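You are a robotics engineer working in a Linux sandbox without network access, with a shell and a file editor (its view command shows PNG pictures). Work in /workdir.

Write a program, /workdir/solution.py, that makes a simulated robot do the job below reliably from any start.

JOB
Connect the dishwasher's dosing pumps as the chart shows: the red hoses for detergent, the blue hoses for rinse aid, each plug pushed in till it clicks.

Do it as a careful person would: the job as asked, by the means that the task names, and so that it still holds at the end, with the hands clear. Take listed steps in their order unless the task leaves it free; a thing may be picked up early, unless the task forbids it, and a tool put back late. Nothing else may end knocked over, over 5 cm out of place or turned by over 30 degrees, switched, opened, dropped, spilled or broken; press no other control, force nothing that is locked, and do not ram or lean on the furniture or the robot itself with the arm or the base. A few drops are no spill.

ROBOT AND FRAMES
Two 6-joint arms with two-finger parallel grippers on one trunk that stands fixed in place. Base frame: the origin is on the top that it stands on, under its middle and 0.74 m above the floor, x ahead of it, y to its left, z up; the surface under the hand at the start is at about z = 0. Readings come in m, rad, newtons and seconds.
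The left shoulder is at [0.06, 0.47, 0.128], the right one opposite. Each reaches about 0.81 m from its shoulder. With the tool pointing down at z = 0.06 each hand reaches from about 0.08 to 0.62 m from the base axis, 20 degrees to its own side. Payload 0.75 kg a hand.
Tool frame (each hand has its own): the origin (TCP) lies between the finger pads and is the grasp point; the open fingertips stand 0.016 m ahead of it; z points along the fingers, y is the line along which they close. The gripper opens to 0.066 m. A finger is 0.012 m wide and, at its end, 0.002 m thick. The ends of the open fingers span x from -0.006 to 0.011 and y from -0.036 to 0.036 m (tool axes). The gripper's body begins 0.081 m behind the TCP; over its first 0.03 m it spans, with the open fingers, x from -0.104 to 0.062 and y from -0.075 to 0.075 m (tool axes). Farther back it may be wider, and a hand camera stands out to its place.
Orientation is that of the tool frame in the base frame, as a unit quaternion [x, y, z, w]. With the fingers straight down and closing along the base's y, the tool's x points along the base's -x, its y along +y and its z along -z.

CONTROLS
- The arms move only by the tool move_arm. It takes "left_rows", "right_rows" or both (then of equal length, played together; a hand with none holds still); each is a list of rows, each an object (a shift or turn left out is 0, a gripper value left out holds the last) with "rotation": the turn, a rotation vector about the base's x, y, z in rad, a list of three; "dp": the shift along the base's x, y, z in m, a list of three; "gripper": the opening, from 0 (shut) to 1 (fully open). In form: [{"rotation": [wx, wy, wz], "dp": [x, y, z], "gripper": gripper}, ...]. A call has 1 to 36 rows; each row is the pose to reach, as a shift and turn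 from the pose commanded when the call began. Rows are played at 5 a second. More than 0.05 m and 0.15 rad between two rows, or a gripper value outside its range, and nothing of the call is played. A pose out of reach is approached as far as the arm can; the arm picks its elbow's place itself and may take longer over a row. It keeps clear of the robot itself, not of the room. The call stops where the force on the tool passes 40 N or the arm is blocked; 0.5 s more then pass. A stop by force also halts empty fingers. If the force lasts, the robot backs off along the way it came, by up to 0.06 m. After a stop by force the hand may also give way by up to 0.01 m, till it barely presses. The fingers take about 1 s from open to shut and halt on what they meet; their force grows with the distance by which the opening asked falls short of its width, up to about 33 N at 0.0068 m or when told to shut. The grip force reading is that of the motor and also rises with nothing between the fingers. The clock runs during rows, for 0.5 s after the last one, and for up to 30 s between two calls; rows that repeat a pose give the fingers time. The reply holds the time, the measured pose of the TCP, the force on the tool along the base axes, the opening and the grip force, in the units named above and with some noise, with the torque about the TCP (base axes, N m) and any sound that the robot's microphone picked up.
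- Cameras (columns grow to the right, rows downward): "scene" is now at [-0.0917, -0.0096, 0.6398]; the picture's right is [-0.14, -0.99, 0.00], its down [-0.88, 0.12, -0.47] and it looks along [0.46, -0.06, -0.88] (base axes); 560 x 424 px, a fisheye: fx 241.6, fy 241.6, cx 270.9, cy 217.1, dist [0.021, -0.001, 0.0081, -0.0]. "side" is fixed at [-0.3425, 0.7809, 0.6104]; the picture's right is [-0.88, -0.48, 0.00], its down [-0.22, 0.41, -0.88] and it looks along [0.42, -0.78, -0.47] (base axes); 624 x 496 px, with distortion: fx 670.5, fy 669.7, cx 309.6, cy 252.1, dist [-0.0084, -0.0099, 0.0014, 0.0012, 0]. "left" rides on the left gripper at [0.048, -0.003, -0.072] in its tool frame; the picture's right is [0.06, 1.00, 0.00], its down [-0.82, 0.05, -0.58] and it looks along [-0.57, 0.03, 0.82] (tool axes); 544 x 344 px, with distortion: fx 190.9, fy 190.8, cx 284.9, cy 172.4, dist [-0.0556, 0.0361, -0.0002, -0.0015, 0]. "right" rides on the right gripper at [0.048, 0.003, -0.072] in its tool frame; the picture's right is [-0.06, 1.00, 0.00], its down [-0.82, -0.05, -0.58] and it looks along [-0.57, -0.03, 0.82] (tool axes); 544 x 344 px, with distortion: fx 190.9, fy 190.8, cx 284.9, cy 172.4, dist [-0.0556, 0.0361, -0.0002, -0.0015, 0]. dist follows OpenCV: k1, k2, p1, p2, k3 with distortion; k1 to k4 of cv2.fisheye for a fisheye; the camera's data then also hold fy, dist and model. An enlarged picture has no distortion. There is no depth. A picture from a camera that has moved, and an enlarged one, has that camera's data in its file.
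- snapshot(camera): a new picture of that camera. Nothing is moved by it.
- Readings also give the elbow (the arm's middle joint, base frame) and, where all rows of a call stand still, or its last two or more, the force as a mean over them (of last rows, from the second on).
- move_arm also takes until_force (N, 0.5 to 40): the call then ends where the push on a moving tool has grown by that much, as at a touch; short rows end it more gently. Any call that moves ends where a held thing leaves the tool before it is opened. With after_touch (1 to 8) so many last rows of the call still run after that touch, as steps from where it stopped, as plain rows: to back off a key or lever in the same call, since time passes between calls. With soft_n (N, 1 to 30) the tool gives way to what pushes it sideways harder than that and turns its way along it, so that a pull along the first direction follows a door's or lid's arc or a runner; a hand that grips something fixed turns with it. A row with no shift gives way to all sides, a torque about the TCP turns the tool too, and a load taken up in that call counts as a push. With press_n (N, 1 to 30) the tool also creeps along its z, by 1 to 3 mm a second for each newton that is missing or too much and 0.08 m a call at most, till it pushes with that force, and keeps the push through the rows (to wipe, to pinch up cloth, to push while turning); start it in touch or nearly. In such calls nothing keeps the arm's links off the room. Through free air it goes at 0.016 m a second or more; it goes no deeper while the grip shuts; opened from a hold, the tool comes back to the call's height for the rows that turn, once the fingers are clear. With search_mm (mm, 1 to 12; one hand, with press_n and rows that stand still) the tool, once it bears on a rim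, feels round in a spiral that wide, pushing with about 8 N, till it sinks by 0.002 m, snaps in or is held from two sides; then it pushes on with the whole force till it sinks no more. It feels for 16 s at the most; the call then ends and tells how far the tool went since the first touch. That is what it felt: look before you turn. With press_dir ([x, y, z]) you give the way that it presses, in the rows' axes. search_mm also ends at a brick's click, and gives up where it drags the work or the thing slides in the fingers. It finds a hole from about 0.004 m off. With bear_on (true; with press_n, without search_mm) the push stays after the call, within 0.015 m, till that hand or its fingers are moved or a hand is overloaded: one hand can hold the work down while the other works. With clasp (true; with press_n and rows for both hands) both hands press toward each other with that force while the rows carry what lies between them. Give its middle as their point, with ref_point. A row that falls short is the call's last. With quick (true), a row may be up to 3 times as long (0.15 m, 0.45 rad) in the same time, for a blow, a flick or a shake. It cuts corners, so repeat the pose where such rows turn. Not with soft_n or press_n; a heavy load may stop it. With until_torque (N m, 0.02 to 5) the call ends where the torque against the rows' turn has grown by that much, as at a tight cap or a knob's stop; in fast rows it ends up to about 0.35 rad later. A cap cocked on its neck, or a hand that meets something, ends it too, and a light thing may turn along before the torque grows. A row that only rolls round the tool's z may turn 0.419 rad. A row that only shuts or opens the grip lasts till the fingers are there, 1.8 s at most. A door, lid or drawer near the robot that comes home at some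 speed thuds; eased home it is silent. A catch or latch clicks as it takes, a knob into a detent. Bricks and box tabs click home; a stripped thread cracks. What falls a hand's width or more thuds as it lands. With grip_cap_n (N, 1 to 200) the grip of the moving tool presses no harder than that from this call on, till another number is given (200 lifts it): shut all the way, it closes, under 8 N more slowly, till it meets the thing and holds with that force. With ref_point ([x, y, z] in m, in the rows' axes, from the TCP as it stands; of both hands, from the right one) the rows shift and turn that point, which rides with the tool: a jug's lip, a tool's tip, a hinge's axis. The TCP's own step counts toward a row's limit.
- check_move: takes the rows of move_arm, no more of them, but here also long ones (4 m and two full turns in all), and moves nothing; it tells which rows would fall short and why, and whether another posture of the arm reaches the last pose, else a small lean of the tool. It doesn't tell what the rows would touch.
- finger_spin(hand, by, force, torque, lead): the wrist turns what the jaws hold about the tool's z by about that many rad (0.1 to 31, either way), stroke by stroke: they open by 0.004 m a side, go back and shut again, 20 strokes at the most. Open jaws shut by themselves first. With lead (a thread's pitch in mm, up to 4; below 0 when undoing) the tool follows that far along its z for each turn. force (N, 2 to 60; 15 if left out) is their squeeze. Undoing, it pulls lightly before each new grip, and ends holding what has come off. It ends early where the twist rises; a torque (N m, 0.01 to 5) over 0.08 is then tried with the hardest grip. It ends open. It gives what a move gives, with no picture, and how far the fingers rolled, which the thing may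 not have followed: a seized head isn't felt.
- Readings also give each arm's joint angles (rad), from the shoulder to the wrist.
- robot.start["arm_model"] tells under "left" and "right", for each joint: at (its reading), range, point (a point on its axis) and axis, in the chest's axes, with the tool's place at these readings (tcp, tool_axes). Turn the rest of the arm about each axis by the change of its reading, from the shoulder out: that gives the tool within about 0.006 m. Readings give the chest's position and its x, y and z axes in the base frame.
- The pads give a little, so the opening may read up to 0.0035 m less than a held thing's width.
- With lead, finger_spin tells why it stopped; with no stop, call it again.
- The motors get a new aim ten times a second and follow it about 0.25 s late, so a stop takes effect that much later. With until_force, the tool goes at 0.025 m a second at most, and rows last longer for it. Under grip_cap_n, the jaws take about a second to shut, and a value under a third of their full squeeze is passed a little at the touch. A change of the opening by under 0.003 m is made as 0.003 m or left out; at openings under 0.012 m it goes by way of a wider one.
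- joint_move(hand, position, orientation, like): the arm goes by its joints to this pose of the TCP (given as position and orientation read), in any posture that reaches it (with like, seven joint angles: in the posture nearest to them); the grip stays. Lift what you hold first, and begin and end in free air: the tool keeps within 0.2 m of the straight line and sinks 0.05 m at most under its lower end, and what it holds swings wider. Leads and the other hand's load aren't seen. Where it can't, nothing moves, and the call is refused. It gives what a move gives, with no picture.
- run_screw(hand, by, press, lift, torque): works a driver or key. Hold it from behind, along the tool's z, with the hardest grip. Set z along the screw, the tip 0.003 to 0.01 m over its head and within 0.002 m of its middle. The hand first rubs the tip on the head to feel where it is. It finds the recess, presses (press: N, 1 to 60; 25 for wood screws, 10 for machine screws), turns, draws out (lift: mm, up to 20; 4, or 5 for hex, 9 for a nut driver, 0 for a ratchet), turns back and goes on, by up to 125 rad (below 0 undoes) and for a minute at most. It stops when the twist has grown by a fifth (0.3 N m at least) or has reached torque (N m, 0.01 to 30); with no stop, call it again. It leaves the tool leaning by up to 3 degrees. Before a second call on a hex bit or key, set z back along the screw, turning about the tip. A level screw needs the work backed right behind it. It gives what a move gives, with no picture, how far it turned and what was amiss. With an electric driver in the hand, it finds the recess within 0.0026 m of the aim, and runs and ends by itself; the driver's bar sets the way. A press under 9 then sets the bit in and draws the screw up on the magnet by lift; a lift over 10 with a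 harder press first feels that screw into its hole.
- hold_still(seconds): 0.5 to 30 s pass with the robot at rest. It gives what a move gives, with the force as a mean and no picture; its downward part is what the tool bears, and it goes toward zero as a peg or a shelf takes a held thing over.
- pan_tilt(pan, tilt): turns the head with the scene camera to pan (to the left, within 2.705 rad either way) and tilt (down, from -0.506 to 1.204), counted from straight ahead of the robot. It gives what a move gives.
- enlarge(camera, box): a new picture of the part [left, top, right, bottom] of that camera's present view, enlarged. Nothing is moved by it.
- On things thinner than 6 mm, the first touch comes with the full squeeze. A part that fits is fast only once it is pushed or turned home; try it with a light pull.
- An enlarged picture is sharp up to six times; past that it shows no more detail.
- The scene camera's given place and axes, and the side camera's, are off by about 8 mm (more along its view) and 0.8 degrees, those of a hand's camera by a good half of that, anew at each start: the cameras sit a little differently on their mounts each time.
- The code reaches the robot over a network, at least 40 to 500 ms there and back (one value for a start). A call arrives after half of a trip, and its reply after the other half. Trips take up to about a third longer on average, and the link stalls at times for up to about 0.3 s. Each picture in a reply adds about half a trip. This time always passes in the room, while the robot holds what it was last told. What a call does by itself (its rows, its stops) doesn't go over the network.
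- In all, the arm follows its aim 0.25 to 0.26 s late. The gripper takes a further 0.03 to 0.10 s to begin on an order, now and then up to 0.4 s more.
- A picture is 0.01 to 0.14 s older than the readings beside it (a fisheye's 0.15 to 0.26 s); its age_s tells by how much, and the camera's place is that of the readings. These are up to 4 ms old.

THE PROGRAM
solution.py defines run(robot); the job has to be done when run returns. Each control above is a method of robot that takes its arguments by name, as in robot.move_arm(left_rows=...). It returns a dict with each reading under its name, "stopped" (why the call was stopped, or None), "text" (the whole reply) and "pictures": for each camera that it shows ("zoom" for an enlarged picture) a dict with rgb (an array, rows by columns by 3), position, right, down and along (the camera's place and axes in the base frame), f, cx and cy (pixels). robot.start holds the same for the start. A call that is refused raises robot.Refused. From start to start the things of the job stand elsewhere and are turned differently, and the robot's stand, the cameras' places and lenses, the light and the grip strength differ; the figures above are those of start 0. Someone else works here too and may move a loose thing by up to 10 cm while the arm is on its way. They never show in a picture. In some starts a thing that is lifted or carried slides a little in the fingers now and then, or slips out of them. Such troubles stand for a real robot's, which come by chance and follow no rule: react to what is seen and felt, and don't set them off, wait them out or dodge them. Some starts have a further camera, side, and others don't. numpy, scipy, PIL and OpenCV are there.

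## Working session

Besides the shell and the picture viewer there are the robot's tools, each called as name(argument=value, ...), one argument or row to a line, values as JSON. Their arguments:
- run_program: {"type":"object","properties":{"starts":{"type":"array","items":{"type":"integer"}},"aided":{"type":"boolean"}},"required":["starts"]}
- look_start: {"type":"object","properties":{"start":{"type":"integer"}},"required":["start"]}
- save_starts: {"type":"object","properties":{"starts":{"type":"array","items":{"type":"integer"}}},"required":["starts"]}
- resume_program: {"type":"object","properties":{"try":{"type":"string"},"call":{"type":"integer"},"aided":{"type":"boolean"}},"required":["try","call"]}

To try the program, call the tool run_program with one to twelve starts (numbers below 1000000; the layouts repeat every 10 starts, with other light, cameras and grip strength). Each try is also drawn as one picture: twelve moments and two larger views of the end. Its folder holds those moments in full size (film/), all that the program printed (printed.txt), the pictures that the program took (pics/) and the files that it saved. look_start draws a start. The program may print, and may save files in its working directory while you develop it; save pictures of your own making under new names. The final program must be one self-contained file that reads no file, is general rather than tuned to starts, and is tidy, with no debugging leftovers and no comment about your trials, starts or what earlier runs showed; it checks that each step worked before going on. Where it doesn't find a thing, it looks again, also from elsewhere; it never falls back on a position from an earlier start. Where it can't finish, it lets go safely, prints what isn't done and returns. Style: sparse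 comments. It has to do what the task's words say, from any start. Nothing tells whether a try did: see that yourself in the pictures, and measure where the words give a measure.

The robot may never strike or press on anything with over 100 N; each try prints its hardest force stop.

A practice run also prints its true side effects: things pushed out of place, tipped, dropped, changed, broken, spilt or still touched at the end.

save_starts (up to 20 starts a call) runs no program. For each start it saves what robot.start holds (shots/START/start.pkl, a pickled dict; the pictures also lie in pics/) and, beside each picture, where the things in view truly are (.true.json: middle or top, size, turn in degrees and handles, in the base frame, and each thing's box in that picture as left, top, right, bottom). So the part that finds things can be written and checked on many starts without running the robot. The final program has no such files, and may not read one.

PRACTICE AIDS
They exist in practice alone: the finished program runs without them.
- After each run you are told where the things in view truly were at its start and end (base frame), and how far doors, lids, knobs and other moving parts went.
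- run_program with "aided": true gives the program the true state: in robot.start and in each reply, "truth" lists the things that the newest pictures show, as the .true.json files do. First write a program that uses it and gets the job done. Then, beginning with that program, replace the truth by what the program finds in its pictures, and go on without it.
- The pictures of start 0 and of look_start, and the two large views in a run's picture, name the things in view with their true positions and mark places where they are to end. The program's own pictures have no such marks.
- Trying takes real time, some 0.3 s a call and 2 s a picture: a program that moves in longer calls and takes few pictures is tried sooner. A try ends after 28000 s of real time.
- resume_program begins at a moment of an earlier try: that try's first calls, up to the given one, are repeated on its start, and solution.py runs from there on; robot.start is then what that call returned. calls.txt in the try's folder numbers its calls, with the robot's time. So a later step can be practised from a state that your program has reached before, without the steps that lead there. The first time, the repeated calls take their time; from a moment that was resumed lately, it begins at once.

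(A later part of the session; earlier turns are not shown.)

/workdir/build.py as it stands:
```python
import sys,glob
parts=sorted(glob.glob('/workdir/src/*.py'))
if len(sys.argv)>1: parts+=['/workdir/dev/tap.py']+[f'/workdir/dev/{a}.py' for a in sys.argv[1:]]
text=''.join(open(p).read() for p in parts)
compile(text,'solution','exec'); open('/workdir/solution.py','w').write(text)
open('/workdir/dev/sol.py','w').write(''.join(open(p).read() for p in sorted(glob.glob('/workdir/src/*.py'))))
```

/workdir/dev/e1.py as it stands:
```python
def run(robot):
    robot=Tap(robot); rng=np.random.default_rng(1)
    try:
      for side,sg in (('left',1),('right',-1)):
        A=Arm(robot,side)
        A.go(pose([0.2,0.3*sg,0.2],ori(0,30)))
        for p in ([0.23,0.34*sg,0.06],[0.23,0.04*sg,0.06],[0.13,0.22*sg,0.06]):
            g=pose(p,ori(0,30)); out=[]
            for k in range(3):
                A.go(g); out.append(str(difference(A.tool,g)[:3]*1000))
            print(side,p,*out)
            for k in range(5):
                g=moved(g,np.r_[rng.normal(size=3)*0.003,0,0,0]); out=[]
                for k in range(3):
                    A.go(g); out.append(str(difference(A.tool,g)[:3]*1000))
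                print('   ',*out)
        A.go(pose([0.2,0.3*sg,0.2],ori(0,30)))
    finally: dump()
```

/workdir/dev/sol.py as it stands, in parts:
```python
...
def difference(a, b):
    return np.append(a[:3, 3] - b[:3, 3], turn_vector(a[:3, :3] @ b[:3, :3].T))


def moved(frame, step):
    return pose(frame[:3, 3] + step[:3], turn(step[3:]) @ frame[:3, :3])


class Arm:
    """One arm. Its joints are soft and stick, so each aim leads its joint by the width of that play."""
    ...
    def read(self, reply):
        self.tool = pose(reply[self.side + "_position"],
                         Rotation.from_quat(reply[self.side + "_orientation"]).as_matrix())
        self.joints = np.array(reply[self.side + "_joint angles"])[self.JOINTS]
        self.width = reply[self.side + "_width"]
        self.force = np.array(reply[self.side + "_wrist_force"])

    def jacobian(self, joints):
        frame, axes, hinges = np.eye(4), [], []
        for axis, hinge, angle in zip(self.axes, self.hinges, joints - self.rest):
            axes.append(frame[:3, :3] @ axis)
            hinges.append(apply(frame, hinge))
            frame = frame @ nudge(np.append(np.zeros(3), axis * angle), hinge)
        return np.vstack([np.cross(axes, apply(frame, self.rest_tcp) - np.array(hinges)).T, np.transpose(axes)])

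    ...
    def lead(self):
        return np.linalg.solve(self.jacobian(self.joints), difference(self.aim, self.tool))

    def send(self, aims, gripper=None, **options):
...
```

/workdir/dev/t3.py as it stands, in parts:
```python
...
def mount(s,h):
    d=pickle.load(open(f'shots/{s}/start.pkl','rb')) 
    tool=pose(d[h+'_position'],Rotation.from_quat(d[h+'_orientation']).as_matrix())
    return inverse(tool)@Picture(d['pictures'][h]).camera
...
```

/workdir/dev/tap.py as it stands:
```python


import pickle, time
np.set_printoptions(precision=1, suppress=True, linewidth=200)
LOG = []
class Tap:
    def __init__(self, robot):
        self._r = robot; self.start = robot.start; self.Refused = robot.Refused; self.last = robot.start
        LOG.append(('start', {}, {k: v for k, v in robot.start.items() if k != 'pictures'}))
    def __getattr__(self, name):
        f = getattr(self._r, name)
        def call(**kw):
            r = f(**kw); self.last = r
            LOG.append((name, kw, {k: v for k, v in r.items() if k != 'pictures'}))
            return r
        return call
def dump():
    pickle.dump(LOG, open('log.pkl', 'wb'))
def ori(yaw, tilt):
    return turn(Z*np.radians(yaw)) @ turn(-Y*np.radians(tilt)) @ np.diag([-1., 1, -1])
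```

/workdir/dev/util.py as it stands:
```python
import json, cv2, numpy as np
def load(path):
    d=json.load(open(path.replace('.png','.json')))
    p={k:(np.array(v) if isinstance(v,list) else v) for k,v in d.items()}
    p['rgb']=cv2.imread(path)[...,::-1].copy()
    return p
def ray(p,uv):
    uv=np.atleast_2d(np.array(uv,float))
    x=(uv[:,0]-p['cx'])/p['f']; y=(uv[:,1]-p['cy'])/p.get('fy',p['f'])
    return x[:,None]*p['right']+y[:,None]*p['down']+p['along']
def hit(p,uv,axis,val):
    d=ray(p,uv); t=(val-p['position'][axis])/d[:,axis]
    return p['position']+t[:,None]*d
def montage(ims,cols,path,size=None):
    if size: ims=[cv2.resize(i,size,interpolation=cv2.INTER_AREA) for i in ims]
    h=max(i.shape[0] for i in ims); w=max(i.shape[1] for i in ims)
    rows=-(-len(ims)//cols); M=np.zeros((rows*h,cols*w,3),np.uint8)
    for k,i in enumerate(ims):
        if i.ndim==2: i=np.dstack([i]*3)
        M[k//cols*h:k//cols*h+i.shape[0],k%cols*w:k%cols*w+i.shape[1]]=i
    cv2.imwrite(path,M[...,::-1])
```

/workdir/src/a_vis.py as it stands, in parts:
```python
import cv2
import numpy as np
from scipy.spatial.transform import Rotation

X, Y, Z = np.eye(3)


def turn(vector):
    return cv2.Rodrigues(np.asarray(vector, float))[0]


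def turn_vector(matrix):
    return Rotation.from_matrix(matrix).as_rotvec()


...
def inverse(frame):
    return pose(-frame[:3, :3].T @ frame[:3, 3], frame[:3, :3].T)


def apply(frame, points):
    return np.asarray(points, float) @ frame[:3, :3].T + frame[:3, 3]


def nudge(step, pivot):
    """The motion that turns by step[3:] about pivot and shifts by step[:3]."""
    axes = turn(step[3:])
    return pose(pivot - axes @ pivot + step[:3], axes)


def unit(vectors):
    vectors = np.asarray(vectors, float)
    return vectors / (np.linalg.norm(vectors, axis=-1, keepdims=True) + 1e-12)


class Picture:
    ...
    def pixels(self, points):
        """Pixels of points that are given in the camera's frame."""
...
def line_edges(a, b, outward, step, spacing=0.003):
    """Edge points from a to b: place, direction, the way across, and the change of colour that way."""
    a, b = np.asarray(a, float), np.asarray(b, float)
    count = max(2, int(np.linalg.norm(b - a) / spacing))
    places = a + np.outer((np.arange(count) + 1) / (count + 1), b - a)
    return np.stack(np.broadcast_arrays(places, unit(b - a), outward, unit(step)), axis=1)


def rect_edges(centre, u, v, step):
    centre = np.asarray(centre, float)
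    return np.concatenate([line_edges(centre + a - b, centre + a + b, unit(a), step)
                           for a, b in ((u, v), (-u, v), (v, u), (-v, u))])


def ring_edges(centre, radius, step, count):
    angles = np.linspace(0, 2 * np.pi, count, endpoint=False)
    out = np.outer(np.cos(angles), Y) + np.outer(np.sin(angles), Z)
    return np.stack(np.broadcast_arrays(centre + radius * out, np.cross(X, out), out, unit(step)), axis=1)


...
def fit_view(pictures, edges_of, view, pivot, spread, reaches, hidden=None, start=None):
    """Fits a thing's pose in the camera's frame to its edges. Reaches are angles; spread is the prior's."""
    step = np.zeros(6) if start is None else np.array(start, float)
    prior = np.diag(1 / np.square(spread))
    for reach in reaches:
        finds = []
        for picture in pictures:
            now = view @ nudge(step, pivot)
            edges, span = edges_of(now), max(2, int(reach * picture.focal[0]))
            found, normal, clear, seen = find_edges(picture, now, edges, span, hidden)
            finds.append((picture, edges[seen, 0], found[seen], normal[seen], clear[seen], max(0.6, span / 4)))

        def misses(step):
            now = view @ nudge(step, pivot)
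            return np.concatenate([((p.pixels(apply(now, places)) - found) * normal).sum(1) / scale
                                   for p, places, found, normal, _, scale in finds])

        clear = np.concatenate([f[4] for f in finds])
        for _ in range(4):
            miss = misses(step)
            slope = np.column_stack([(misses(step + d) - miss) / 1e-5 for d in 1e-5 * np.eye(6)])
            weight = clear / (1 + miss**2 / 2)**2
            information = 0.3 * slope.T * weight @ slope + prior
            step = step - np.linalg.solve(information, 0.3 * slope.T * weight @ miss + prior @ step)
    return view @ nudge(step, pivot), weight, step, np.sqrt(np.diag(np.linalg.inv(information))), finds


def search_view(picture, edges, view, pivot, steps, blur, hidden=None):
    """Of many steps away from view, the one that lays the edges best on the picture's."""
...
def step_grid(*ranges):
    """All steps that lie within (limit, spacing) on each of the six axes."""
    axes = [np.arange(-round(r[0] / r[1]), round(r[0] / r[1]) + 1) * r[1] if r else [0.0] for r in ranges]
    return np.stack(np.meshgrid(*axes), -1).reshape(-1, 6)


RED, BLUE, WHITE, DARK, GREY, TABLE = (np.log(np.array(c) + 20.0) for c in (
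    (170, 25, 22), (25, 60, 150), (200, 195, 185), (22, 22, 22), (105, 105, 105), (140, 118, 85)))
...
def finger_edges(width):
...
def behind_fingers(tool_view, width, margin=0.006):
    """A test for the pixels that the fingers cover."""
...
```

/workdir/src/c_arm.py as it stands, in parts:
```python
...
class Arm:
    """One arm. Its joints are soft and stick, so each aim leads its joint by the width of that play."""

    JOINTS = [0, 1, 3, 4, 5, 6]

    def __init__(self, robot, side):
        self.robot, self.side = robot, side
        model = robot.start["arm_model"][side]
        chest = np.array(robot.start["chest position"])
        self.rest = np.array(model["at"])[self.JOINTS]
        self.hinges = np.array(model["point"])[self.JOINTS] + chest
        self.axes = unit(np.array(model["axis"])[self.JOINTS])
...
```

View /workdir/pics/a.png

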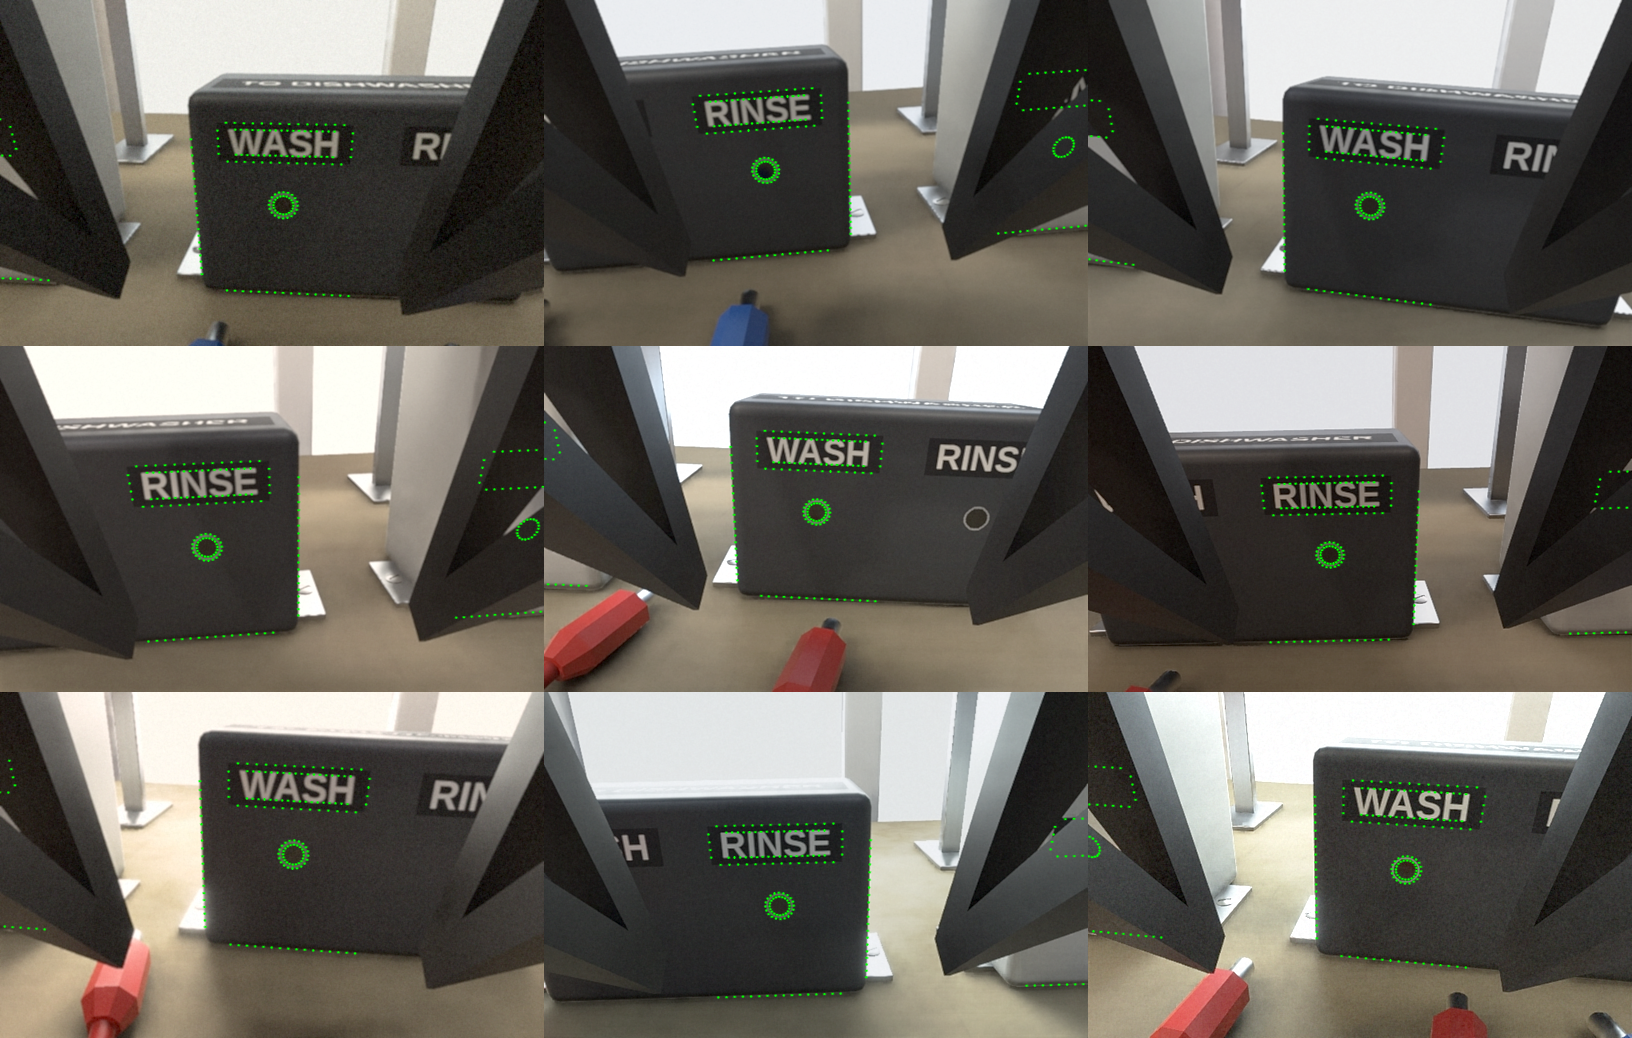

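```bash
cd /workdir; python3 - <<'E'
s=open('src/a_vis.py').read()
i=s.index('RED, BLUE, WHITE')
open('src/a_vis.py','w').write(s[:i].rstrip()+'\n')
open('src/b_models.py','w').write('\n\n'+s[i:]+'''

# The rig's frame: origin under the middle of the block's face, x into the faces, y to the left.
PORT_Z = 0.04
COLOURS = {"red": RED, "blue": BLUE}
CHART = {"red": (("OUTLET", 0.33), ("IN", 0.199), ("OUT", 0.145), ("WASH", 0.03)),
         "blue": (("OUTLET", -0.33), ("IN", -0.145), ("OUT", -0.199), ("RINSE", -0.03))}


def rig_edges(from_above):
    edges = []
    for colour, side in ((RED, 1), (BLUE, -1)):
        can, pump, block = side * np.array([0.33, 0.172, 0.03])
        for y, face, hole, rim in ((can, colour, 0.0034, 0.0051), (pump + 0.027, WHITE, 0.004, 0),
                                   (pump - 0.027, WHITE, 0.004, 0), (block, DARK, 0.0035, 0.005)):
            label = rect_edges([0, y, 0.062], 0.0219 * Y, 0.0064 * Z, (GREY if face is DARK else face) - DARK)
            edges += [label, ring_edges(np.array([0, y, PORT_Z]), hole, GREY - DARK, 20)]
            if rim:
                edges.append(ring_edges(np.array([0, y, PORT_Z]), rim, face - GREY, 20))
        for y, half, z, face in ((can, 0.045, 0.0017, colour), (pump, 0.05, 0.003, WHITE), (block, 0.027, 0.002, DARK)):
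            edges.append(line_edges([0.001, y - half, z], [0.001, y + half, z], -Z, TABLE - face))
        for z, out in ((0.058, -Z), (0.0664, Z)):
            edges.append(line_edges([0, block - 0.018, z], [0, block + 0.018, z], out, DARK - WHITE, 0.002))
        edges += [line_edges([0.003, side * 0.062, 0.005], [0.003, side * 0.062, 0.065], side * Y, TABLE - DARK),
                  rect_edges([0, can, 0.1119], 0.044 * Y, 0.025 * Z, colour - WHITE),
                  ring_edges(np.array([-0.0126, pump, 0.1009]), 0.0081, colour - GREY, 16),
                  ring_edges(np.array([-0.0076, pump, 0.1009]), 0.0259, WHITE - colour, 32)]
        if from_above:
            edges.append(rect_edges([0.0354, pump, 0.1321], 0.045 * Y, 0.015 * X, WHITE - colour))
            edges += [line_edges([0.002, can + s * 0.05, 0], [0.002, can + s * 0.05, 0.15], s * Y, TABLE - colour, 0.005)
                      for s in (1, -1)]
    return np.concatenate(edges)


RIG_EDGES, RIG_EDGES_FROM_ABOVE = rig_edges(False), rig_edges(True)

# A plug's frame: origin in its middle, x toward the pin.
PLUG_HALF, PLUG_Z, PLUG_SHOULDER = 0.024, 0.0074, 0.0105
PLUG_CORNERS = np.array([[x, r * np.cos(a), r * np.sin(a)] for a in np.pi / 8 * np.arange(1, 16, 2)
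                         for x, r in ((-0.024, 0.0046), (-0.0162, 0.008), (0.0093, 0.008), (0.0103, 0.0075))])


def plug_edges(view, colour):
    seen = apply(view, PLUG_CORNERS)
    hull = PLUG_CORNERS[cv2.convexHull(np.float32(1000 * seen[:, :2] / seen[:, 2:]), returnPoints=False)[:, 0]]
    paling = COLOURS[colour].mean() - COLOURS[colour]
    return np.concatenate([line_edges(a, b, unit(a + b + 0.012 * X), paling, 0.0008)
                           for a, b in zip(hull, np.roll(hull, 1, 0))])
''')
E
cat > src/d_hand.py <<'E'


def facing(yaw, tilt):
    """The axes of a hand that points down, leant forward by tilt and turned by yaw."""
    return turn(yaw * Z) @ turn(-tilt * Y) @ np.diag([-1.0, 1, -1])


def heading(frame):
    return np.arctan2(frame[1, 0], frame[0, 0])


class Hand:
    """An arm with its camera. Poses are in the rig's frame, and sights of the rig correct the readings."""

    def __init__(self, robot, side):
        self.robot, self.side, self.arm = robot, side, Arm(robot, side)
        self.mount = inverse(self.arm.tool) @ Picture(robot.start["pictures"][side]).camera
        self.tool_view = inverse(self.mount)
        self.rig = np.eye(4)
        self.error = np.zeros(6)

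    @property
    def pose(self):
        return moved(inverse(self.rig) @ self.arm.tool, self.error)

    @property
    def view(self):
        return self.tool_view @ inverse(self.pose)

    def go(self, goal, gripper=None, within=None, pace=0.03):
        for _ in range(4):
            reply = self.arm.go(self.rig @ moved(goal, -self.error), gripper, pace)
            if within is None or reply["stopped"] or np.linalg.norm(difference(goal, self.pose)[:3]) < within:
                break
        return reply

    def shoot(self, around=None, half=None):
        """A picture from the hand, whole or enlarged around a point of the hand's own frame."""
        if around is None:
            picture = self.whole = Picture(self.robot.snapshot(camera=self.side)["pictures"][self.side])
        else:
            half = half * np.array([1, 0.63]) * self.whole.focal
            middle = np.clip(self.whole.pixels(apply(self.tool_view, around)), half, self.whole.size - half)
            box = [int(v) for v in (*(middle - half), *(middle + half))]
            picture = Picture(self.robot.enlarge(camera=self.side, box=box)["pictures"]["zoom"])
        self.arm.tool = picture.camera @ inverse(self.mount)
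        return picture

    def covered(self):
        return behind_fingers(self.tool_view, self.arm.width)

    def find_fingers(self):
        pictures = [self.shoot(), self.shoot(np.zeros(3), 0.45)]
        edges, lens = finger_edges(self.arm.width), np.array([0.0476, self.mount[1, 3], -0.071])
        view = inverse(pose(lens, self.mount[:3, :3]))
        start = search_view(pictures[0], edges, view, lens, step_grid(*[(0.012, 0.002)] * 3, 0, 0, 0), 2)
        fit = fit_view(pictures, lambda _: edges, view, lens, [0.004] * 3 + [0.006] * 3, [0.03, 0.015, 0.006], start=start)
        self.tool_view = fit.view
        return fit

    def find_rig(self, pictures, doubt):
        view, pivot, hidden = self.view, self.pose[:3, 3], self.covered()
        far = 0.08 - pivot[0]
        edges = RIG_EDGES[abs(RIG_EDGES[:, 0, 1] - pivot[1]) < 1.3 * far]
        spacing = min(0.012 * far, doubt / 3)
        steps = step_grid((doubt / 2, doubt / 4), (2 * doubt, spacing), (2 * doubt, spacing), 0, 0, 0)
        start = search_view(pictures[0], edges[::2], view, pivot, steps, 1.3, hidden)
        fit = fit_view(pictures, lambda _: edges, view, pivot, [doubt] * 3 + [3 * doubt] * 3,
                       [0.02, 0.012, 0.008, 0.005, 0.003], hidden, start)
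        self.error = difference(inverse(fit.view) @ self.tool_view, inverse(self.rig) @ self.arm.tool)
        return fit

    def find_plug(self, pictures, colour, guess, spread, search):
        view, hidden = self.view @ guess, self.covered()
        start = search_view(pictures[0], plug_edges(view, colour), view, np.zeros(3), search,
                            0.007 * pictures[0].focal[0], hidden)
        fit = fit_view(pictures, lambda v: plug_edges(v, colour), view, np.zeros(3), spread,
                       [0.025, 0.015, 0.01, 0.005, 0.005], hidden, start)
        return inverse(self.view) @ fit.view, fit
E
python3 - <<'E'
s=open('/workdir/src/a_vis.py').read()
s=s.replace("import cv2\n","from collections import namedtuple\n\nimport cv2\n",1)
s=s.replace("X, Y, Z = np.eye(3)\n","X, Y, Z = np.eye(3)\nFit = namedtuple(\"Fit\", \"view share count doubt\")\n")
s=s.replace("return view @ nudge(step, pivot), weight, step, np.sqrt(np.diag(np.linalg.inv(information))), finds",
"return Fit(view @ nudge(step, pivot), weight.sum() / max(len(weight), 1), weight.sum(),\n               np.sqrt(np.diag(np.linalg.inv(information))))")
open('/workdir/src/a_vis.py','w').write(s)
E
cat > src/e_scene.py <<'E'


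def find_rig_from_head(whole, closer):
    """The rig's pose in the head camera's frame."""
    view, origin = inverse(whole.camera) @ pose([0.28, 0, 0]), np.zeros(3)
    steps = step_grid((0.11, 0.005), (0.09, 0.005), 0, 0, 0, (0.15, 0.03))
    view = view @ nudge(search_view(whole, RIG_EDGES_FROM_ABOVE[::4], view, origin, steps, 1.5), origin)
    return fit_view(closer, lambda _: RIG_EDGES_FROM_ABOVE, view, origin, [0.02] * 6,
                    [0.02, 0.02, 0.01, 0.01, 0.005, 0.005, 0.003])
E
cat >> dev/tap.py <<'E'
def overlay(pic,view,edges,k=1,gamma=0.7):
    im=cv2.resize((255*(pic.rgb/255)**gamma).astype('u1'),None,fx=k,fy=k,interpolation=cv2.INTER_CUBIC)
    for u,v in (pic.pixels(apply(view,edges[:,0]))+0.5)*k-0.5:
        if abs(u)<5000 and abs(v)<5000: cv2.circle(im,(int(u*16),int(v*16)),8,(0,255,0),-1,cv2.LINE_AA,4)
    return im
def mm(f): return f'{f[:3,3]*1000}{np.degrees(turn_vector(f[:3,:3]))}'
def ff(f): return f'(share {f.share:.2f} n {f.count:.0f} sd {f.doubt[:3]*1000}{np.degrees(f.doubt[3:])})'
E
cat > dev/e3.py <<'E'
def run(robot):
    robot=Tap(robot)
    try: exp(robot)
    finally: dump()
def exp(robot):
    H,R=Hand(robot,'left'),Hand(robot,'right'); T=np.radians(30)
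    H.go(pose([0.2,0.44,0.3],facing(0,0))); R.go(pose([0.2,-0.44,0.3],facing(0,0))); robot.pan_tilt(pan=0,tilt=1.1)
    print('fingers',ff(H.find_fingers()))
    rep=robot.snapshot(camera='scene'); whole=Picture(rep['pictures']['scene']); truth=rep['truth']
    closer=[Picture(robot.enlarge(camera='scene',box=b)['pictures']['zoom']) for b in ([125,130,245,250],[210,130,330,250],[295,130,415,250])]
    t0=time.time(); fit=find_rig_from_head(whole,closer); rig=whole.camera@fit.view; print('rig',mm(rig),ff(fit),time.time()-t0)
    al=whole.camera[:3,2]; rig=pose(rig[:3,3]-al*rig[2,3]/al[2],turn(heading(rig)*Z)); H.rig=rig
    H.go(pose([-0.1,0.19,0.1],facing(0,T)),within=0.005)
    print('look',ff(H.find_rig([H.shoot(),H.shoot(np.zeros(3),0.65)],0.015)),H.error*1000)
    th=[t for t in truth if t['name']=='red hose plug']; th=min(th,key=lambda t:abs(t['centre'][1]-0.17))
    plug=pose(np.array(th['centre'])*[1,1,0]+[-0.3,-0.02,PLUG_Z],turn(Z*np.radians(th['yaw']+90)))
    GRIP=pose([-0.011,0,0.0115],facing(0,T))
    for up in (0.035,0.01,0):
        H.go(moved(plug@GRIP,np.r_[0,0,up,0,0,0]),0.55,within=0.002)
        ps=[H.shoot(),H.shoot(apply(inverse(H.pose),plug[:3,3]),0.4)]
        if up>0.02: print('look',ff(H.find_rig([ps[0],H.shoot(np.zeros(3),0.65)],0.004)),H.error*1000)
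        seen,fit=H.find_plug(ps,'red',plug,[0.006,0.006,0.0015,0.01,0.008,0.05],step_grid((0.008,0.002),(0.008,0.002),0,0,0,0))
        plug=pose(seen[:3,3],turn(heading(seen)*Z)); print('plug',mm(seen),ff(fit),'hand',mm(inverse(plug@GRIP)@H.pose))
    H.arm.send([H.arm.aim]*2,0); print('width',H.arm.width)
    ps=[H.shoot(),H.shoot(apply(inverse(H.pose),plug[:3,3]),0.3)]
    seen,fit=H.find_plug(ps[1:],'red',plug,[0.003,0.003,0.001,0.01,0.008,0.05],step_grid((0.003,0.001),(0.003,0.001),0,0,0,0))
    held=inverse(H.pose)@seen; print('held',mm(GRIP@held),ff(fit))
    H.go(moved(H.pose,np.r_[0,0,0.04,0,0,0]))
    port=np.array([0,0.145,PORT_Z])
    def aim(gap,dy=0,dz=0): return pose(port+[-gap-PLUG_HALF,dy,dz])@inverse(held)
    def tip(): return apply(H.pose@held,PLUG_HALF*X)-port
    def look(tag,doubt):
        nonlocal held
        ps=[H.shoot(),H.shoot(apply(inverse(H.pose),port+0.012*Z),0.5),H.shoot(held[:3,3]+[0.005,0,0],0.3)]
        f1=H.find_rig(ps[:2],doubt)
        seen,f2=H.find_plug(ps[2:],'red',H.pose@held,[0.001,0.0005,0.001,0.01,0.02,0.01],step_grid(0,0,0,0,0,0))
        held=inverse(H.pose)@seen
        print(tag,'err',H.error*1000,ff(f1),'held',mm(GRIP@held),ff(f2),'tip',tip()*1000)
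        cv2.imwrite(f'ov_{tag}.png',np.hstack([overlay(ps[1],H.view,RIG_EDGES),overlay(ps[2],H.view@seen,plug_edges(H.view@seen,'red'))])[::-1,::-1,::-1])
    H.go(aim(0.03),within=0.003); look('a',0.004)
    H.go(aim(0.012),within=0.001); look('b',0.002)
    for dy,dz in ((0.003,0),(-0.002,0),(0,0.002),(0,-0.002),(0.001,0),(0,0)):
        H.go(aim(0.003,dy,dz),within=0.0007); s=f'{dy} {dz} {tip()*1000}'
        for gap in (0,-0.003,-0.006):
            r=H.go(aim(max(gap,-tip()[0]-0.003),dy,dz)); s+=f' -> {tip()*1000} F{H.arm.force}'
        print(s,[l for l in r['text'].split('\n') if 'sound' in l or 'click' in l])
        if dy or dz: H.go(aim(0.006,dy,dz))
    look('c',0.002)
    for k in range(8):
        r=H.arm.send([moved(H.arm.aim,np.r_[0.004,0,0,0,0,0])]*2); print(tip()*1000,H.arm.force,H.arm.lead()*1000,r['stopped'],[k for k in r if 'sound' in k or 'hear' in k],'click' in r['text'],[(t['centre'],t['yaw'],t['tilt']) for t in r['truth'] if 'plug' in t['name'] and t['centre'][2]>0.02])
        if r['stopped'] or 'click' in r['text']: break
    print(r['text']); look('d',0.002)
    H.arm.send([H.arm.aim]*2,0.55); H.go(moved(H.pose,np.r_[-0.02,0,0.05,0,0,0])); H.shoot()
E
python3 build.py e3
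```

```text
(no output)
```

run_program(
  starts=[0],
  aided=true,
)

```text
start 0: the program ran to its end; ended at 80 s after 94 calls; force stops 1, the hardest at 40 N; side effects: none; picture: runs/012_start0/film.png
truly, at the start (base frame, m): red hose middle [0.1, 0.283, 0.004]; red hose plug middle [0.201, 0.345, 0.007], turned -76.0 degrees; red hose plug middle [0.219, 0.275, 0.007], turned -76.0 degrees; red hose middle [0.081, 0.16, 0.004]; red hose plug middle [0.199, 0.17, 0.007], turned -103.0 degrees; red hose plug middle [0.183, 0.1, 0.007], turned -103.0 degrees; blue hose middle [0.122, -0.278, 0.004]; blue hose plug middle [0.24, -0.293, 0.007], turned -115.0 degrees; blue hose plug middle [0.209, -0.359, 0.007], turned -115.0 degrees; blue hose middle [0.134, 0.043, 0.004]; blue hose plug middle [0.25, 0.07, 0.007], turned -94.0 degrees; blue hose plug middle [0.244, -0.001, 0.007], turned -94.0 degrees
truly, at the end (base frame, m): red hose middle [0.1, 0.283, 0.004]; red hose plug middle [0.201, 0.345, 0.007], turned -76.0 degrees; red hose plug middle [0.219, 0.275, 0.007], turned -76.0 degrees; red hose middle [0.164, 0.136, 0.012]; red hose plug middle [0.284, 0.164, 0.039], turned -90.0 degrees; red hose plug middle [0.267, 0.083, 0.007], turned -97.0 degrees; blue hose middle [0.122, -0.278, 0.004]; blue hose plug middle [0.24, -0.293, 0.007], turned -115.0 degrees; blue hose plug middle [0.209, -0.359, 0.007], turned -115.0 degrees; blue hose middle [0.134, 0.043, 0.004]; blue hose plug middle [0.25, 0.07, 0.007], turned -95.0 degrees; blue hose plug middle [0.244, -0.001, 0.007], turned -94.0 degrees
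.4  5.3  2.7] -> [ 1.6  0.7 -1.4] F[-5.8  4.6 -8.6] []
0 0 [-3.  -1.   0.7] -> [-1.   0.6  0.2] F[-3.1  4.3  2.7] -> [ 1.9 -0.4  0. ] F[-4.7 10.4  1.6] -> [ 3.2 -1.1  0.4] F[-9.  13.6  3.3] []
c err [ 7.7  7.1  1.1  7.8  9.6 18.1] (share 0.58 n 97 sd [0.4 0.1 0.1][0.1 0.3 0.2]) held [1.4 0.3 1. ][-0.1 -0.3  0.4] (share 0.78 n 50 sd [0.5 0.1 0.3][0.5 0.6 0.2]) tip [ 1.5 -0.8  0.4]
[ 2.  -1.   0.3] [-16.   16.2   6.2] [-18.1  29.3 -25.2 -11.3  -9.8  -3.5] None [] False [([0.278, 0.164, 0.04], -89.0, 90)]
[ 5.1 -0.5 -0.3] [-14.5  14.    5.1] [-20.2  28.6 -26.8 -11.2 -11.6  -7.9] None [] False [([0.281, 0.164, 0.039], -89.0, 92)]
[ 8.5 -0.3 -0.3] [-17.3  16.4   7.8] [-22.1  28.3 -26.5 -11.9 -14.9 -10.5] None [] False [([0.284, 0.164, 0.039], -89.0, 92)]
[ 8.7 -0.3 -1.2] [-22.7  18.4   9.9] [-31.4  29.1 -29.2 -17.2 -19.4 -15.3] None [] False [([0.284, 0.164, 0.039], -90.0, 93)]
[ 8.9 -0.4 -2. ] [-27.6  17.9  11.5] [-38.9  31.3 -32.3 -25.8 -21.5 -16.3] None [] False [([0.284, 0.164, 0.039], -90.0, 94)]
[ 9.3 -0.7 -2.6] [ 1.1 -0.8  1.7] [-49.8  31.6 -35.6 -25.1 -25.5 -31.5] stopped in row 2 (left hand): the force on the tool passed its limit at 40 N (the readings are from after the stop); the commanded pose is now the measured one [] False [([0.284, 0.164, 0.038], -90.0, 95)]
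t: 76.2
left_position: [0.269, 0.1592, 0.0473]
left_orientation: [-0.001, 0.967, -0.004, 0.255]
left_wrist_force: [1.1, -0.8, 1.7]
left_torque: [-0.26, 0.25, -0.07]
left_width: 0.0137
left_finger_force: 33.2
left_joint angles: [1.227, 0.14, 0.0, 2.142, -0.7, 0.796, 1.712]
left_elbow: [0.0939, 0.3752, 0.4172]
right_position: [0.1935, -0.4439, 0.3085]
right_orientation: [0.002, 1.0, 0.011, 0.003]
right_wrist_force: [0.5, -0.3, 0.6]
right_torque: [0.0, 0.0, -0.02]
right_width: 0.0661
right_finger_force: 0.1
right_joint angles: [0.166, -0.689, 0.0, 1.881, 0.021, 1.939, 0.176]
right_elbow: [-0.0831, -0.4941, 0.3972]
left joints allow a turn about the tool's z of: [4.712, -1.222]
chest position: [0.0001, -0.0, 0.1278]
chest axes: [[1.0, -0.0001, 0.0], [0.0001, 1.0, 0.0], [0.0, 0.0, 1.0]]
head pan, tilt: [-0.002, 1.1]
stops so far: 1, the hardest at 40 N
stopped in row 2 (left hand): the force on the tool passed its limit at 40 N (the readings are from after the stop); the commanded pose is now the measured one
d err [ 8.2  7.1  1.   8.4 10.8 16. ] (share 0.59 n 85 sd [0.4 0.1 0.1][0.1 0.3 0.2]) held [1.  0.8 3. ][-0.1 -1.5  0.2] (share 0.55 n 39 sd [0.5 0.1 0.3][0.5 0.7 0.2]) tip [ 8.7 -0.3 -0.9]
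```

```bash
cd /workdir; head -24 runs/012_start0/printed.txt; python3 - <<'E'
import sys,pickle; sys.path.insert(0,'dev')
from util import *
montage([cv2.imread(f'runs/012_start0/ov_{t}.png')[...,::-1] for t in 'abcd'],2,'pics/a.png')
L=pickle.load(open('runs/012_start0/log.pkl','rb'))
ks=set()
for n,kw,r in L:
    for l in r['text'].split('\n'):
        k=l.split(':')[0]
        if k not in ks and not k.startswith(('left','right')): ks.add(k); print(n,l[:200])
print([t for t in L[-1][2]['truth']][:3])
E
```

```text
fingers (share 0.79 n 173 sd [0.2 0.3 0.2][0.2 0.1 0.1])
rig [300.3  23.1   7.4][ 0.6 -0.6  0.2] (share 0.77 n 1287 sd [0.1 0.  0.1][0. 0. 0.]) 1.0914628505706787
look (share 0.66 n 334 sd [0.2 0.1 0.2][0.1 0.1 0.1]) [ 7.7  7.2  0.6 12.  11.1 17. ]
look (share 0.78 n 182 sd [0.5 0.6 0.7][0.1 0.4 0.3]) [ 8.7  8.   3.1 12.4 18.9  6.8]
plug [-102.1  151.6    9.5][  0.1   0.1 -13.5] (share 0.70 n 186 sd [0.2 0.  0.2][0.5 0.4 0.1]) hand [-18.3   0.9 -28.5][-0.2  0.6 -0. ]
plug [-102.   152.     9.1][  0.1   0.2 -13.5] (share 0.69 n 184 sd [0.2 0.  0.1][0.5 0.3 0.1]) hand [-4.2  0.4 -9.1][ 0.2  0.1 -0.1]
plug [-101.6  152.2    8.7][  0.1   0.2 -13.5] (share 0.73 n 193 sd [0.2 0.  0.1][0.5 0.3 0.1]) hand [ 1.5  0.2 -0.1][0.2 0.1 0. ]
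width 0.0137
held [1.6 0.2 0.6][ 0.   0.1 -0.1] (share 0.85 n 51 sd [0.4 0.1 0.2][0.5 0.4 0.2])
a err [ 8.8  7.5  1.2  8.5  6.9 12.7] (share 0.71 n 128 sd [0.5 0.3 0.4][0.2 0.4 0.3]) held [1.7 0.2 0.7][ 0.   0.4 -0.2] (share 0.84 n 53 sd [0.5 0.1 0.3][0.5 0.6 0.2]) tip [-30.6  -1.3  -2.4]
b err [ 8.7  7.3  1.   9.   5.4 16.8] (share 0.60 n 104 sd [0.3 0.2 0.2][0.1 0.3 0.2]) held [1.7 0.2 0.7][-0.   0.3 -0.2] (share 0.78 n 48 sd [0.6 0.1 0.3][0.5 0.6 0.2]) tip [-12.1  -0.3  -1.2]
0.003 0 [-2.9  2.6  0. ] -> [0.4 2.7 0.8] F[-5.4 10.5  1.6] -> [ 1.8  2.9 -1.6] F[-6.5 10.1  0.8] -> [ 1.6  2.1 -1.8] F[-7.   3.  -9.6] []
-0.002 0 [-3.7 -2.9  0.8] -> [-0.4 -1.6  1.6] F[-3.4  7.7  1.3] -> [ 1.4 -1.6 -0.9] F[-5.1 10.7  2. ] -> [ 1.7 -2.3 -0.9] F[-7.4  3.8  0.2] []
0 0.002 [-3.5  0.4  1.5] -> [-0.5 -0.4  2.7] F[-2.9  3.8  1.1] -> [ 3.2 -0.9  1.4] F[-4.9 10.9  1.5] -> [ 4.5 -0.3  1.1] F[-5.3  4.7 -2. ] []
0 -0.002 [-3.7 -0.4 -2.2] -> [-0.3  0.4 -2.3] F[ 0.2 -8.   1.2] -> [ 1.4 -0.4 -1.3] F[-4.1 11.1 -0.6] -> [ 1.6 -1.6 -3. ] F[-12.8  12.2   3.6] []
0.001 0 [-2.9  0.3 -0.1] -> [0.8 1.3 1.2] F[-4.2  9.3  1.4] -> [ 1.6  1.1 -1.4] F[-3.4  5.3  2.7] -> [ 1.6  0.7 -1.4] F[-5.8  4.6 -8.6] []
0 0 [-3.  -1.   0.7] -> [-1.   0.6  0.2] F[-3.1  4.3  2.7] -> [ 1.9 -0.4  0. ] F[-4.7 10.4  1.6] -> [ 3.2 -1.1  0.4] F[-9.  13.6  3.3] []
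c err [ 7.7  7.1  1.1  7.8  9.6 18.1] (share 0.58 n 97 sd [0.4 0.1 0.1][0.1 0.3 0.2]) held [1.4 0.3 1. ][-0.1 -0.3  0.4] (share 0.78 n 50 sd [0.5 0.1 0.3][0.5 0.6 0.2]) tip [ 1.5 -0.8  0.4]
[ 2.  -1.   0.3] [-16.   16.2   6.2] [-18.1  29.3 -25.2 -11.3  -9.8  -3.5] None [] False [([0.278, 0.164, 0.04], -89.0, 90)]
[ 5.1 -0.5 -0.3] [-14.5  14.    5.1] [-20.2  28.6 -26.8 -11.2 -11.6  -7.9] None [] False [([0.281, 0.164, 0.039], -89.0, 92)]
[ 8.5 -0.3 -0.3] [-17.3  16.4   7.8] [-22.1  28.3 -26.5 -11.9 -14.9 -10.5] None [] False [([0.284, 0.164, 0.039], -89.0, 92)]
[ 8.7 -0.3 -1.2] [-22.7  18.4   9.9] [-31.4  29.1 -29.2 -17.2 -19.4 -15.3] None [] False [([0.284, 0.164, 0.039], -90.0, 93)]
[ 8.9 -0.4 -2. ] [-27.6  17.9  11.5] [-38.9  31.3 -32.3 -25.8 -21.5 -16.3] None [] False [([0.284, 0.164, 0.039], -90.0, 94)]
[ 9.3 -0.7 -2.6] [ 1.1 -0.8  1.7] [-49.8  31.6 -35.6 -25.1 -25.5 -31.5] stopped in row 2 (left hand): the force on the tool passed its limit at 40 N (the readings are from after the stop); the commanded pose is now the measured one [] False [([0.284, 0.164, 0.038], -90.0, 95)]
start t: 0.0
start chest position: [0.0001, -0.0, 0.1278]
start chest axes: [[1.0, 0.0, 0.0], [0.0, 1.0, 0.0], [0.0, 0.0, 1.0]]
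start head pan, tilt: [-0.14, 1.086]
snapshot taken
enlarge 3.12 times; it has an f, cx and cy of its own
enlarge 3.81 times; it has an f, cx and cy of its own
enlarge 4.38 times; it has an f, cx and cy of its own
enlarge 3.83 times; it has an f, cx and cy of its own
enlarge 2.15 times; it has an f, cx and cy of its own
enlarge 3.51 times; it has an f, cx and cy of its own
enlarge 3.52 times; it has an f, cx and cy of its own
enlarge 3.53 times; it has an f, cx and cy of its own
enlarge 4.73 times; it has an f, cx and cy of its own
enlarge 2.80 times; it has an f, cx and cy of its own
enlarge 4.72 times; it has an f, cx and cy of its own
enlarge 2.81 times; it has an f, cx and cy of its own
enlarge 4.68 times; it has an f, cx and cy of its own
move_arm stops so far: 1, the hardest at 40 N
move_arm stopped in row 2 (left hand): the force on the tool passed its limit at 40 N (the readings are from after the stop); the commanded pose is now the measured one
[{'name': 'red hose', 'centre': [0.1, 0.283, 0.004], 'corners': [[0.024, 0.283, 0.003], [0.038, 0.244, 0.003], [0.197, 0.27, 0.007], [0.18, 0.34, 0.007]], 'top_z': 0.007}, {'name': 'red hose plug', 'centre': [0.201, 0.345, 0.007], 'size': [0.016, 0.016, 0.048], 'yaw': -76.0, 'tilt': 90, 'foot_top_z': [-0.003, 0.018]}, {'name': 'red hose plug', 'centre': [0.219, 0.275, 0.007], 'size': [0.016, 0.016, 0.048], 'yaw': -76.0, 'tilt': 90, 'foot_top_z': [-0.003, 0.018]}]
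```

View /workdir/pics/a.png

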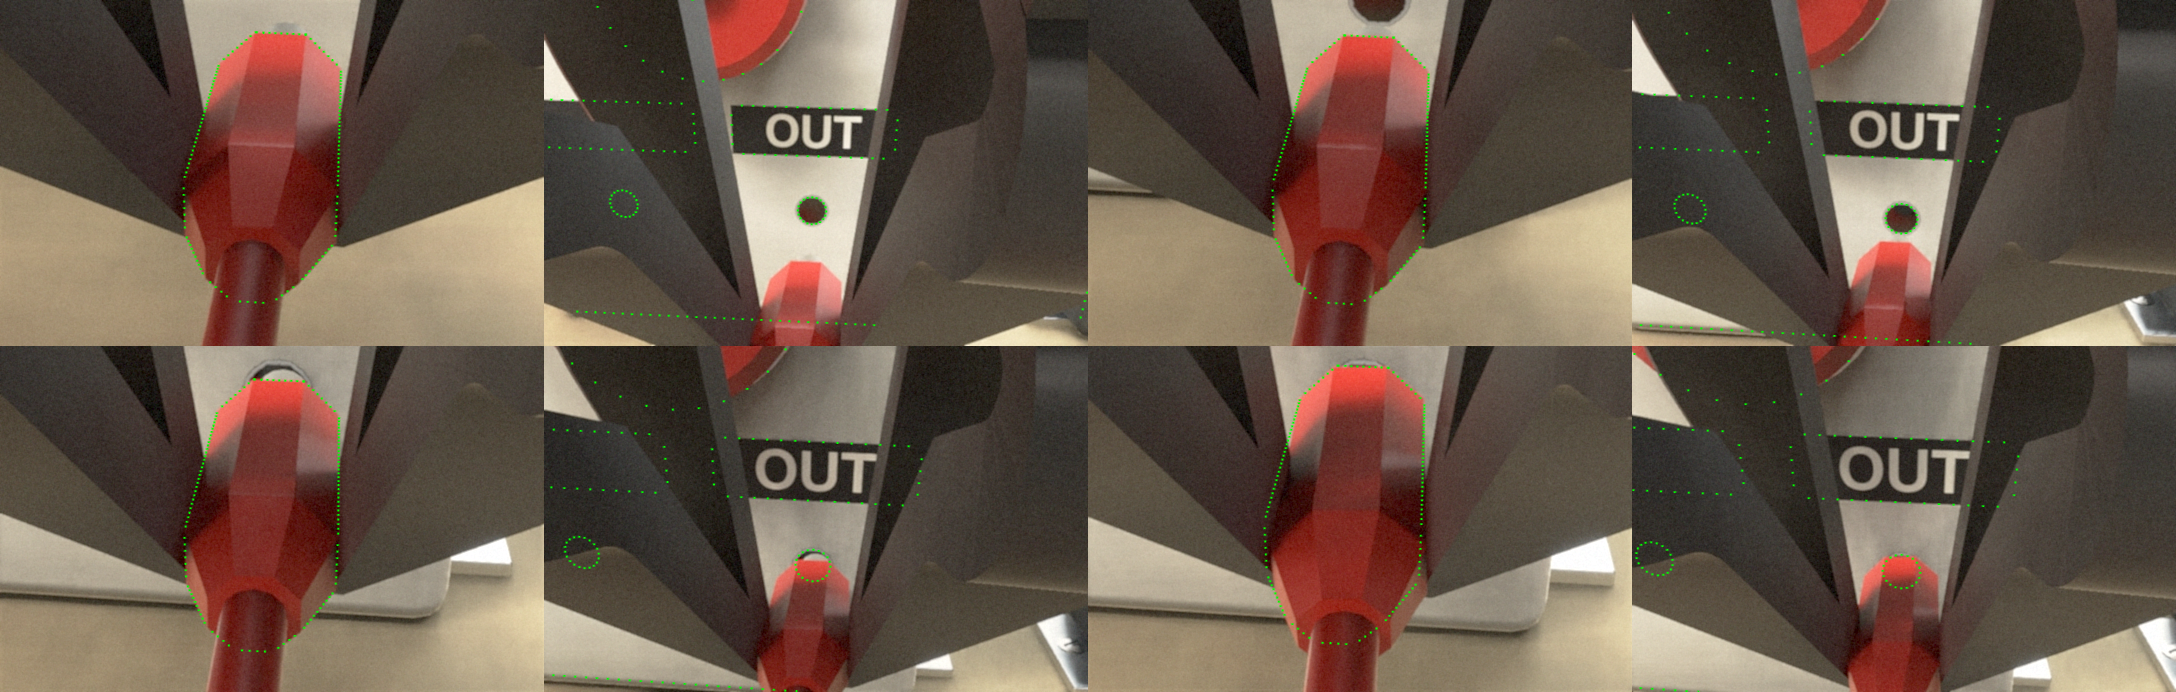

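```bash
cd /workdir; cat > dev/k3.py <<'E'
import sys,pickle; sys.path.insert(0,'dev')
from sol import *
np.set_printoptions(precision=2,suppress=True,linewidth=200)
def table(run,side):
    L=pickle.load(open(run+'/log.pkl','rb'))
    class R: pass
    r=R(); r.start=L[0][2]; A=Arm(r,side); D=[]; ep=0
    for n,kw,rep in L[1:]:
        if side+'_rows' not in kw: continue
        rows=kw[side+'_rows']
        A.aim=moved(A.aim,np.r_[rows[-1]['dp'],rows[-1]['rotation']]); A.read(rep); Jm=A.jacobian(A.joints)
        if rep['stopped']: A.aim=A.tool; ep+=1; continue
        D.append(dict(l1=A.lead(),W=np.r_[rep[side+'_wrist_force'],rep[side+'_torque']],J=Jm,p=A.tool[:3,3],ep=ep,tool=A.tool,q=A.joints))
    return D
if __name__=='__main__':
  D=[d for d in table(sys.argv[1],'left') if d['p'][0]>0.245 and d['p'][2]<0.06 and d['ep']==0]
  for d in D[-12:]: print(d['l1']*1000,d['W'],d['J'][:3].T@d['W'][:3])
  print(D[-1]['J'])
  a=np.array([np.linalg.inv(d['J'].T)[:3]*d['l1'] for d in D]); f=np.array([d['W'][:3] for d in D])
  a=(a-a.mean(0)).reshape(-1,6); b=(f-f.mean(0)).ravel(); k=np.linalg.lstsq(a,b,rcond=None)[0]; print(k,(a@k-b).std(),b.std())
  l=np.array([d['l1'] for d in D]); tau=np.array([d['J'][:3].T@d['W'][:3] for d in D])
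  print([np.polyfit(l[:,j],tau[:,j],1)[0].round() for j in range(6)])
E
python3 dev/k3.py runs/012_start0
```

```text
[ -4.39  22.8  -25.62  17.64  -0.17 -14.48] [-2.3  11.4   0.4  -0.24 -0.01 -0.14] [-1.51  0.76  4.17  0.59  2.15  0.  ]
[-5.13 -6.58 -7.61  9.06  1.28 -4.47] [  4.2  -10.8   -6.    -0.37  -0.04  -0.27] [ 0.8   1.2  -2.73 -0.39 -2.08 -0.  ]
[ -4.42  -4.95 -12.14  10.86  -2.3   -5.41] [  3.3  -11.1   -3.4    0.39  -0.01   0.28] [ 1.15  0.3  -3.39 -0.49 -2.11 -0.  ]
[ -5.74  22.77 -25.5   20.05   4.21 -13.24] [-2.6  11.9   0.   -0.25 -0.03 -0.26] [-1.52  0.94  4.47  0.66  2.24  0.  ]
[ -6.9   25.3  -16.83   6.85  -7.51  -0.2 ] [-3.1   4.3   2.7   0.31 -0.15  0.19] [ 0.11 -0.56  1.16  0.3   0.79  0.  ]
[ -5.77  25.49 -23.92   2.56  -6.08   1.58] [-4.7  10.4   1.6   0.38 -0.03  0.25] [-0.63  0.32  3.76  0.74  1.92  0.  ]
[ -9.58  27.71 -23.3   -2.37  -5.47  -4.56] [-9.   13.6   3.3  -0.27 -0.14 -0.08] [0.05 0.05 4.94 1.21 2.43 0.  ]
[-18.08  29.27 -25.22 -11.26  -9.79  -3.53] [-16.    16.2    6.2    0.14  -0.2    0.14] [ 1.7  -0.62  5.9   1.91  2.78  0.  ]
[-20.23  28.59 -26.78 -11.22 -11.56  -7.91] [-14.5   14.     5.1    0.33  -0.04   0.31] [ 1.64 -0.42  5.27  1.73  2.41  0.  ]
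[-22.06  28.25 -26.46 -11.85 -14.91 -10.46] [-17.3   16.4    7.8    0.31  -0.23   0.21] [ 1.96 -1.14  5.77  1.92  2.87  0.  ]
[-31.44  29.15 -29.22 -17.17 -19.45 -15.3 ] [-22.7   18.4    9.9    0.53  -0.22   0.37] [ 3.2  -1.59  6.6   2.47  3.18  0.  ]
[-38.91  31.27 -32.26 -25.79 -21.49 -16.28] [-27.6   17.9   11.5    0.68   0.     0.5 ] [ 4.84 -2.08  6.62  2.95  2.99  0.  ]
[[-0.31 -0.03 -0.12 -0.12  0.03 -0.  ]
 [-0.21  0.08  0.35  0.02  0.2   0.  ]
 [-0.   -0.36 -0.26 -0.07  0.01 -0.  ]
 [ 0.    0.94  0.94 -0.25  0.86 -0.49]
 [ 0.    0.34  0.34  0.72 -0.14  0.01]
 [-1.    0.   -0.    0.65  0.49  0.87]]
[-170.2  -137.53 -223.49  -34.29  -34.17   48.04] 2.382572431331061 7.417374647856656
[np.float64(-109.0), np.float64(-45.0), np.float64(-404.0), np.float64(-56.0), np.float64(-93.0), np.float64(-0.0)]
```

```bash
cd /workdir; cat >> src/c_arm.py <<'E'

    def press(self, force, point, mend):
        """Adds a force at a point, by the lead that each joint needs for it, and shifts the aim by mend."""
        jacobian = self.jacobian(self.joints)
        wrench = np.append(force, np.cross(point - self.tool[:3, 3], force))
        step = jacobian @ (jacobian.T @ wrench / self.STIFFNESS) + mend
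        return self.send([moved(self.aim, step * share) for share in (0.5, 1, 1)])
E
sed -i 's/    JOINTS = \[0, 1, 3, 4, 5, 6\]/&\n    STIFFNESS = np.array([150, 300, 250, 80, 70, 10])/' src/c_arm.py
python3 - <<'E'
s=open('/workdir/dev/e3.py').read()
i=s.index("    for dy,dz in"); j=s.index("    print(r['text'])")
s=s[:i]+'''    for k in range(5):
        H.go(aim(0.002,0,0.0007),within=0.0005); s=f'{tip()*1000}'
        for gap in (-0.001,-0.004):
            r=H.go(aim(gap,0,0.0007)); s+=f' -> {tip()*1000} F{H.arm.force}'
        r=H.arm.press(5*X,apply(H.arm.tool@held,0.02*X),np.zeros(6)); print(s,tip()*1000,H.arm.force)
        if tip()[0]>0.004: break
    line=H.pose
    for k in range(8):
        mend=difference(line,H.pose)*[0,1,1,1,1,1]*0.7
        r=H.arm.press(4*X,apply(H.arm.tool@held,0.02*X),mend)
        print(tip()*1000,'off',difference(H.pose,line)*1000,H.arm.force,H.arm.lead()*1000,r['stopped'],'click' in r['text'],[(t['centre'],t['yaw'],t['tilt']) for t in r['truth'] if 'plug' in t['name'] and t['centre'][2]>0.02])
        if r['stopped'] or 'click' in r['text']: break
    print([k for k in r if not k.startswith(('left','right'))],r['text'].split('\\n')[-3:]); look('d',0.002)
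'''+s[s.index("    H.arm.send([H.arm.aim]*2,0.55)"):]
s=s.replace("pose([-0.011,0,0.0115]","pose([-0.008,0,0.0115]")
open('/workdir/dev/e3.py','w').write(s)
E
python3 build.py e3
```

```text
(no output)
```

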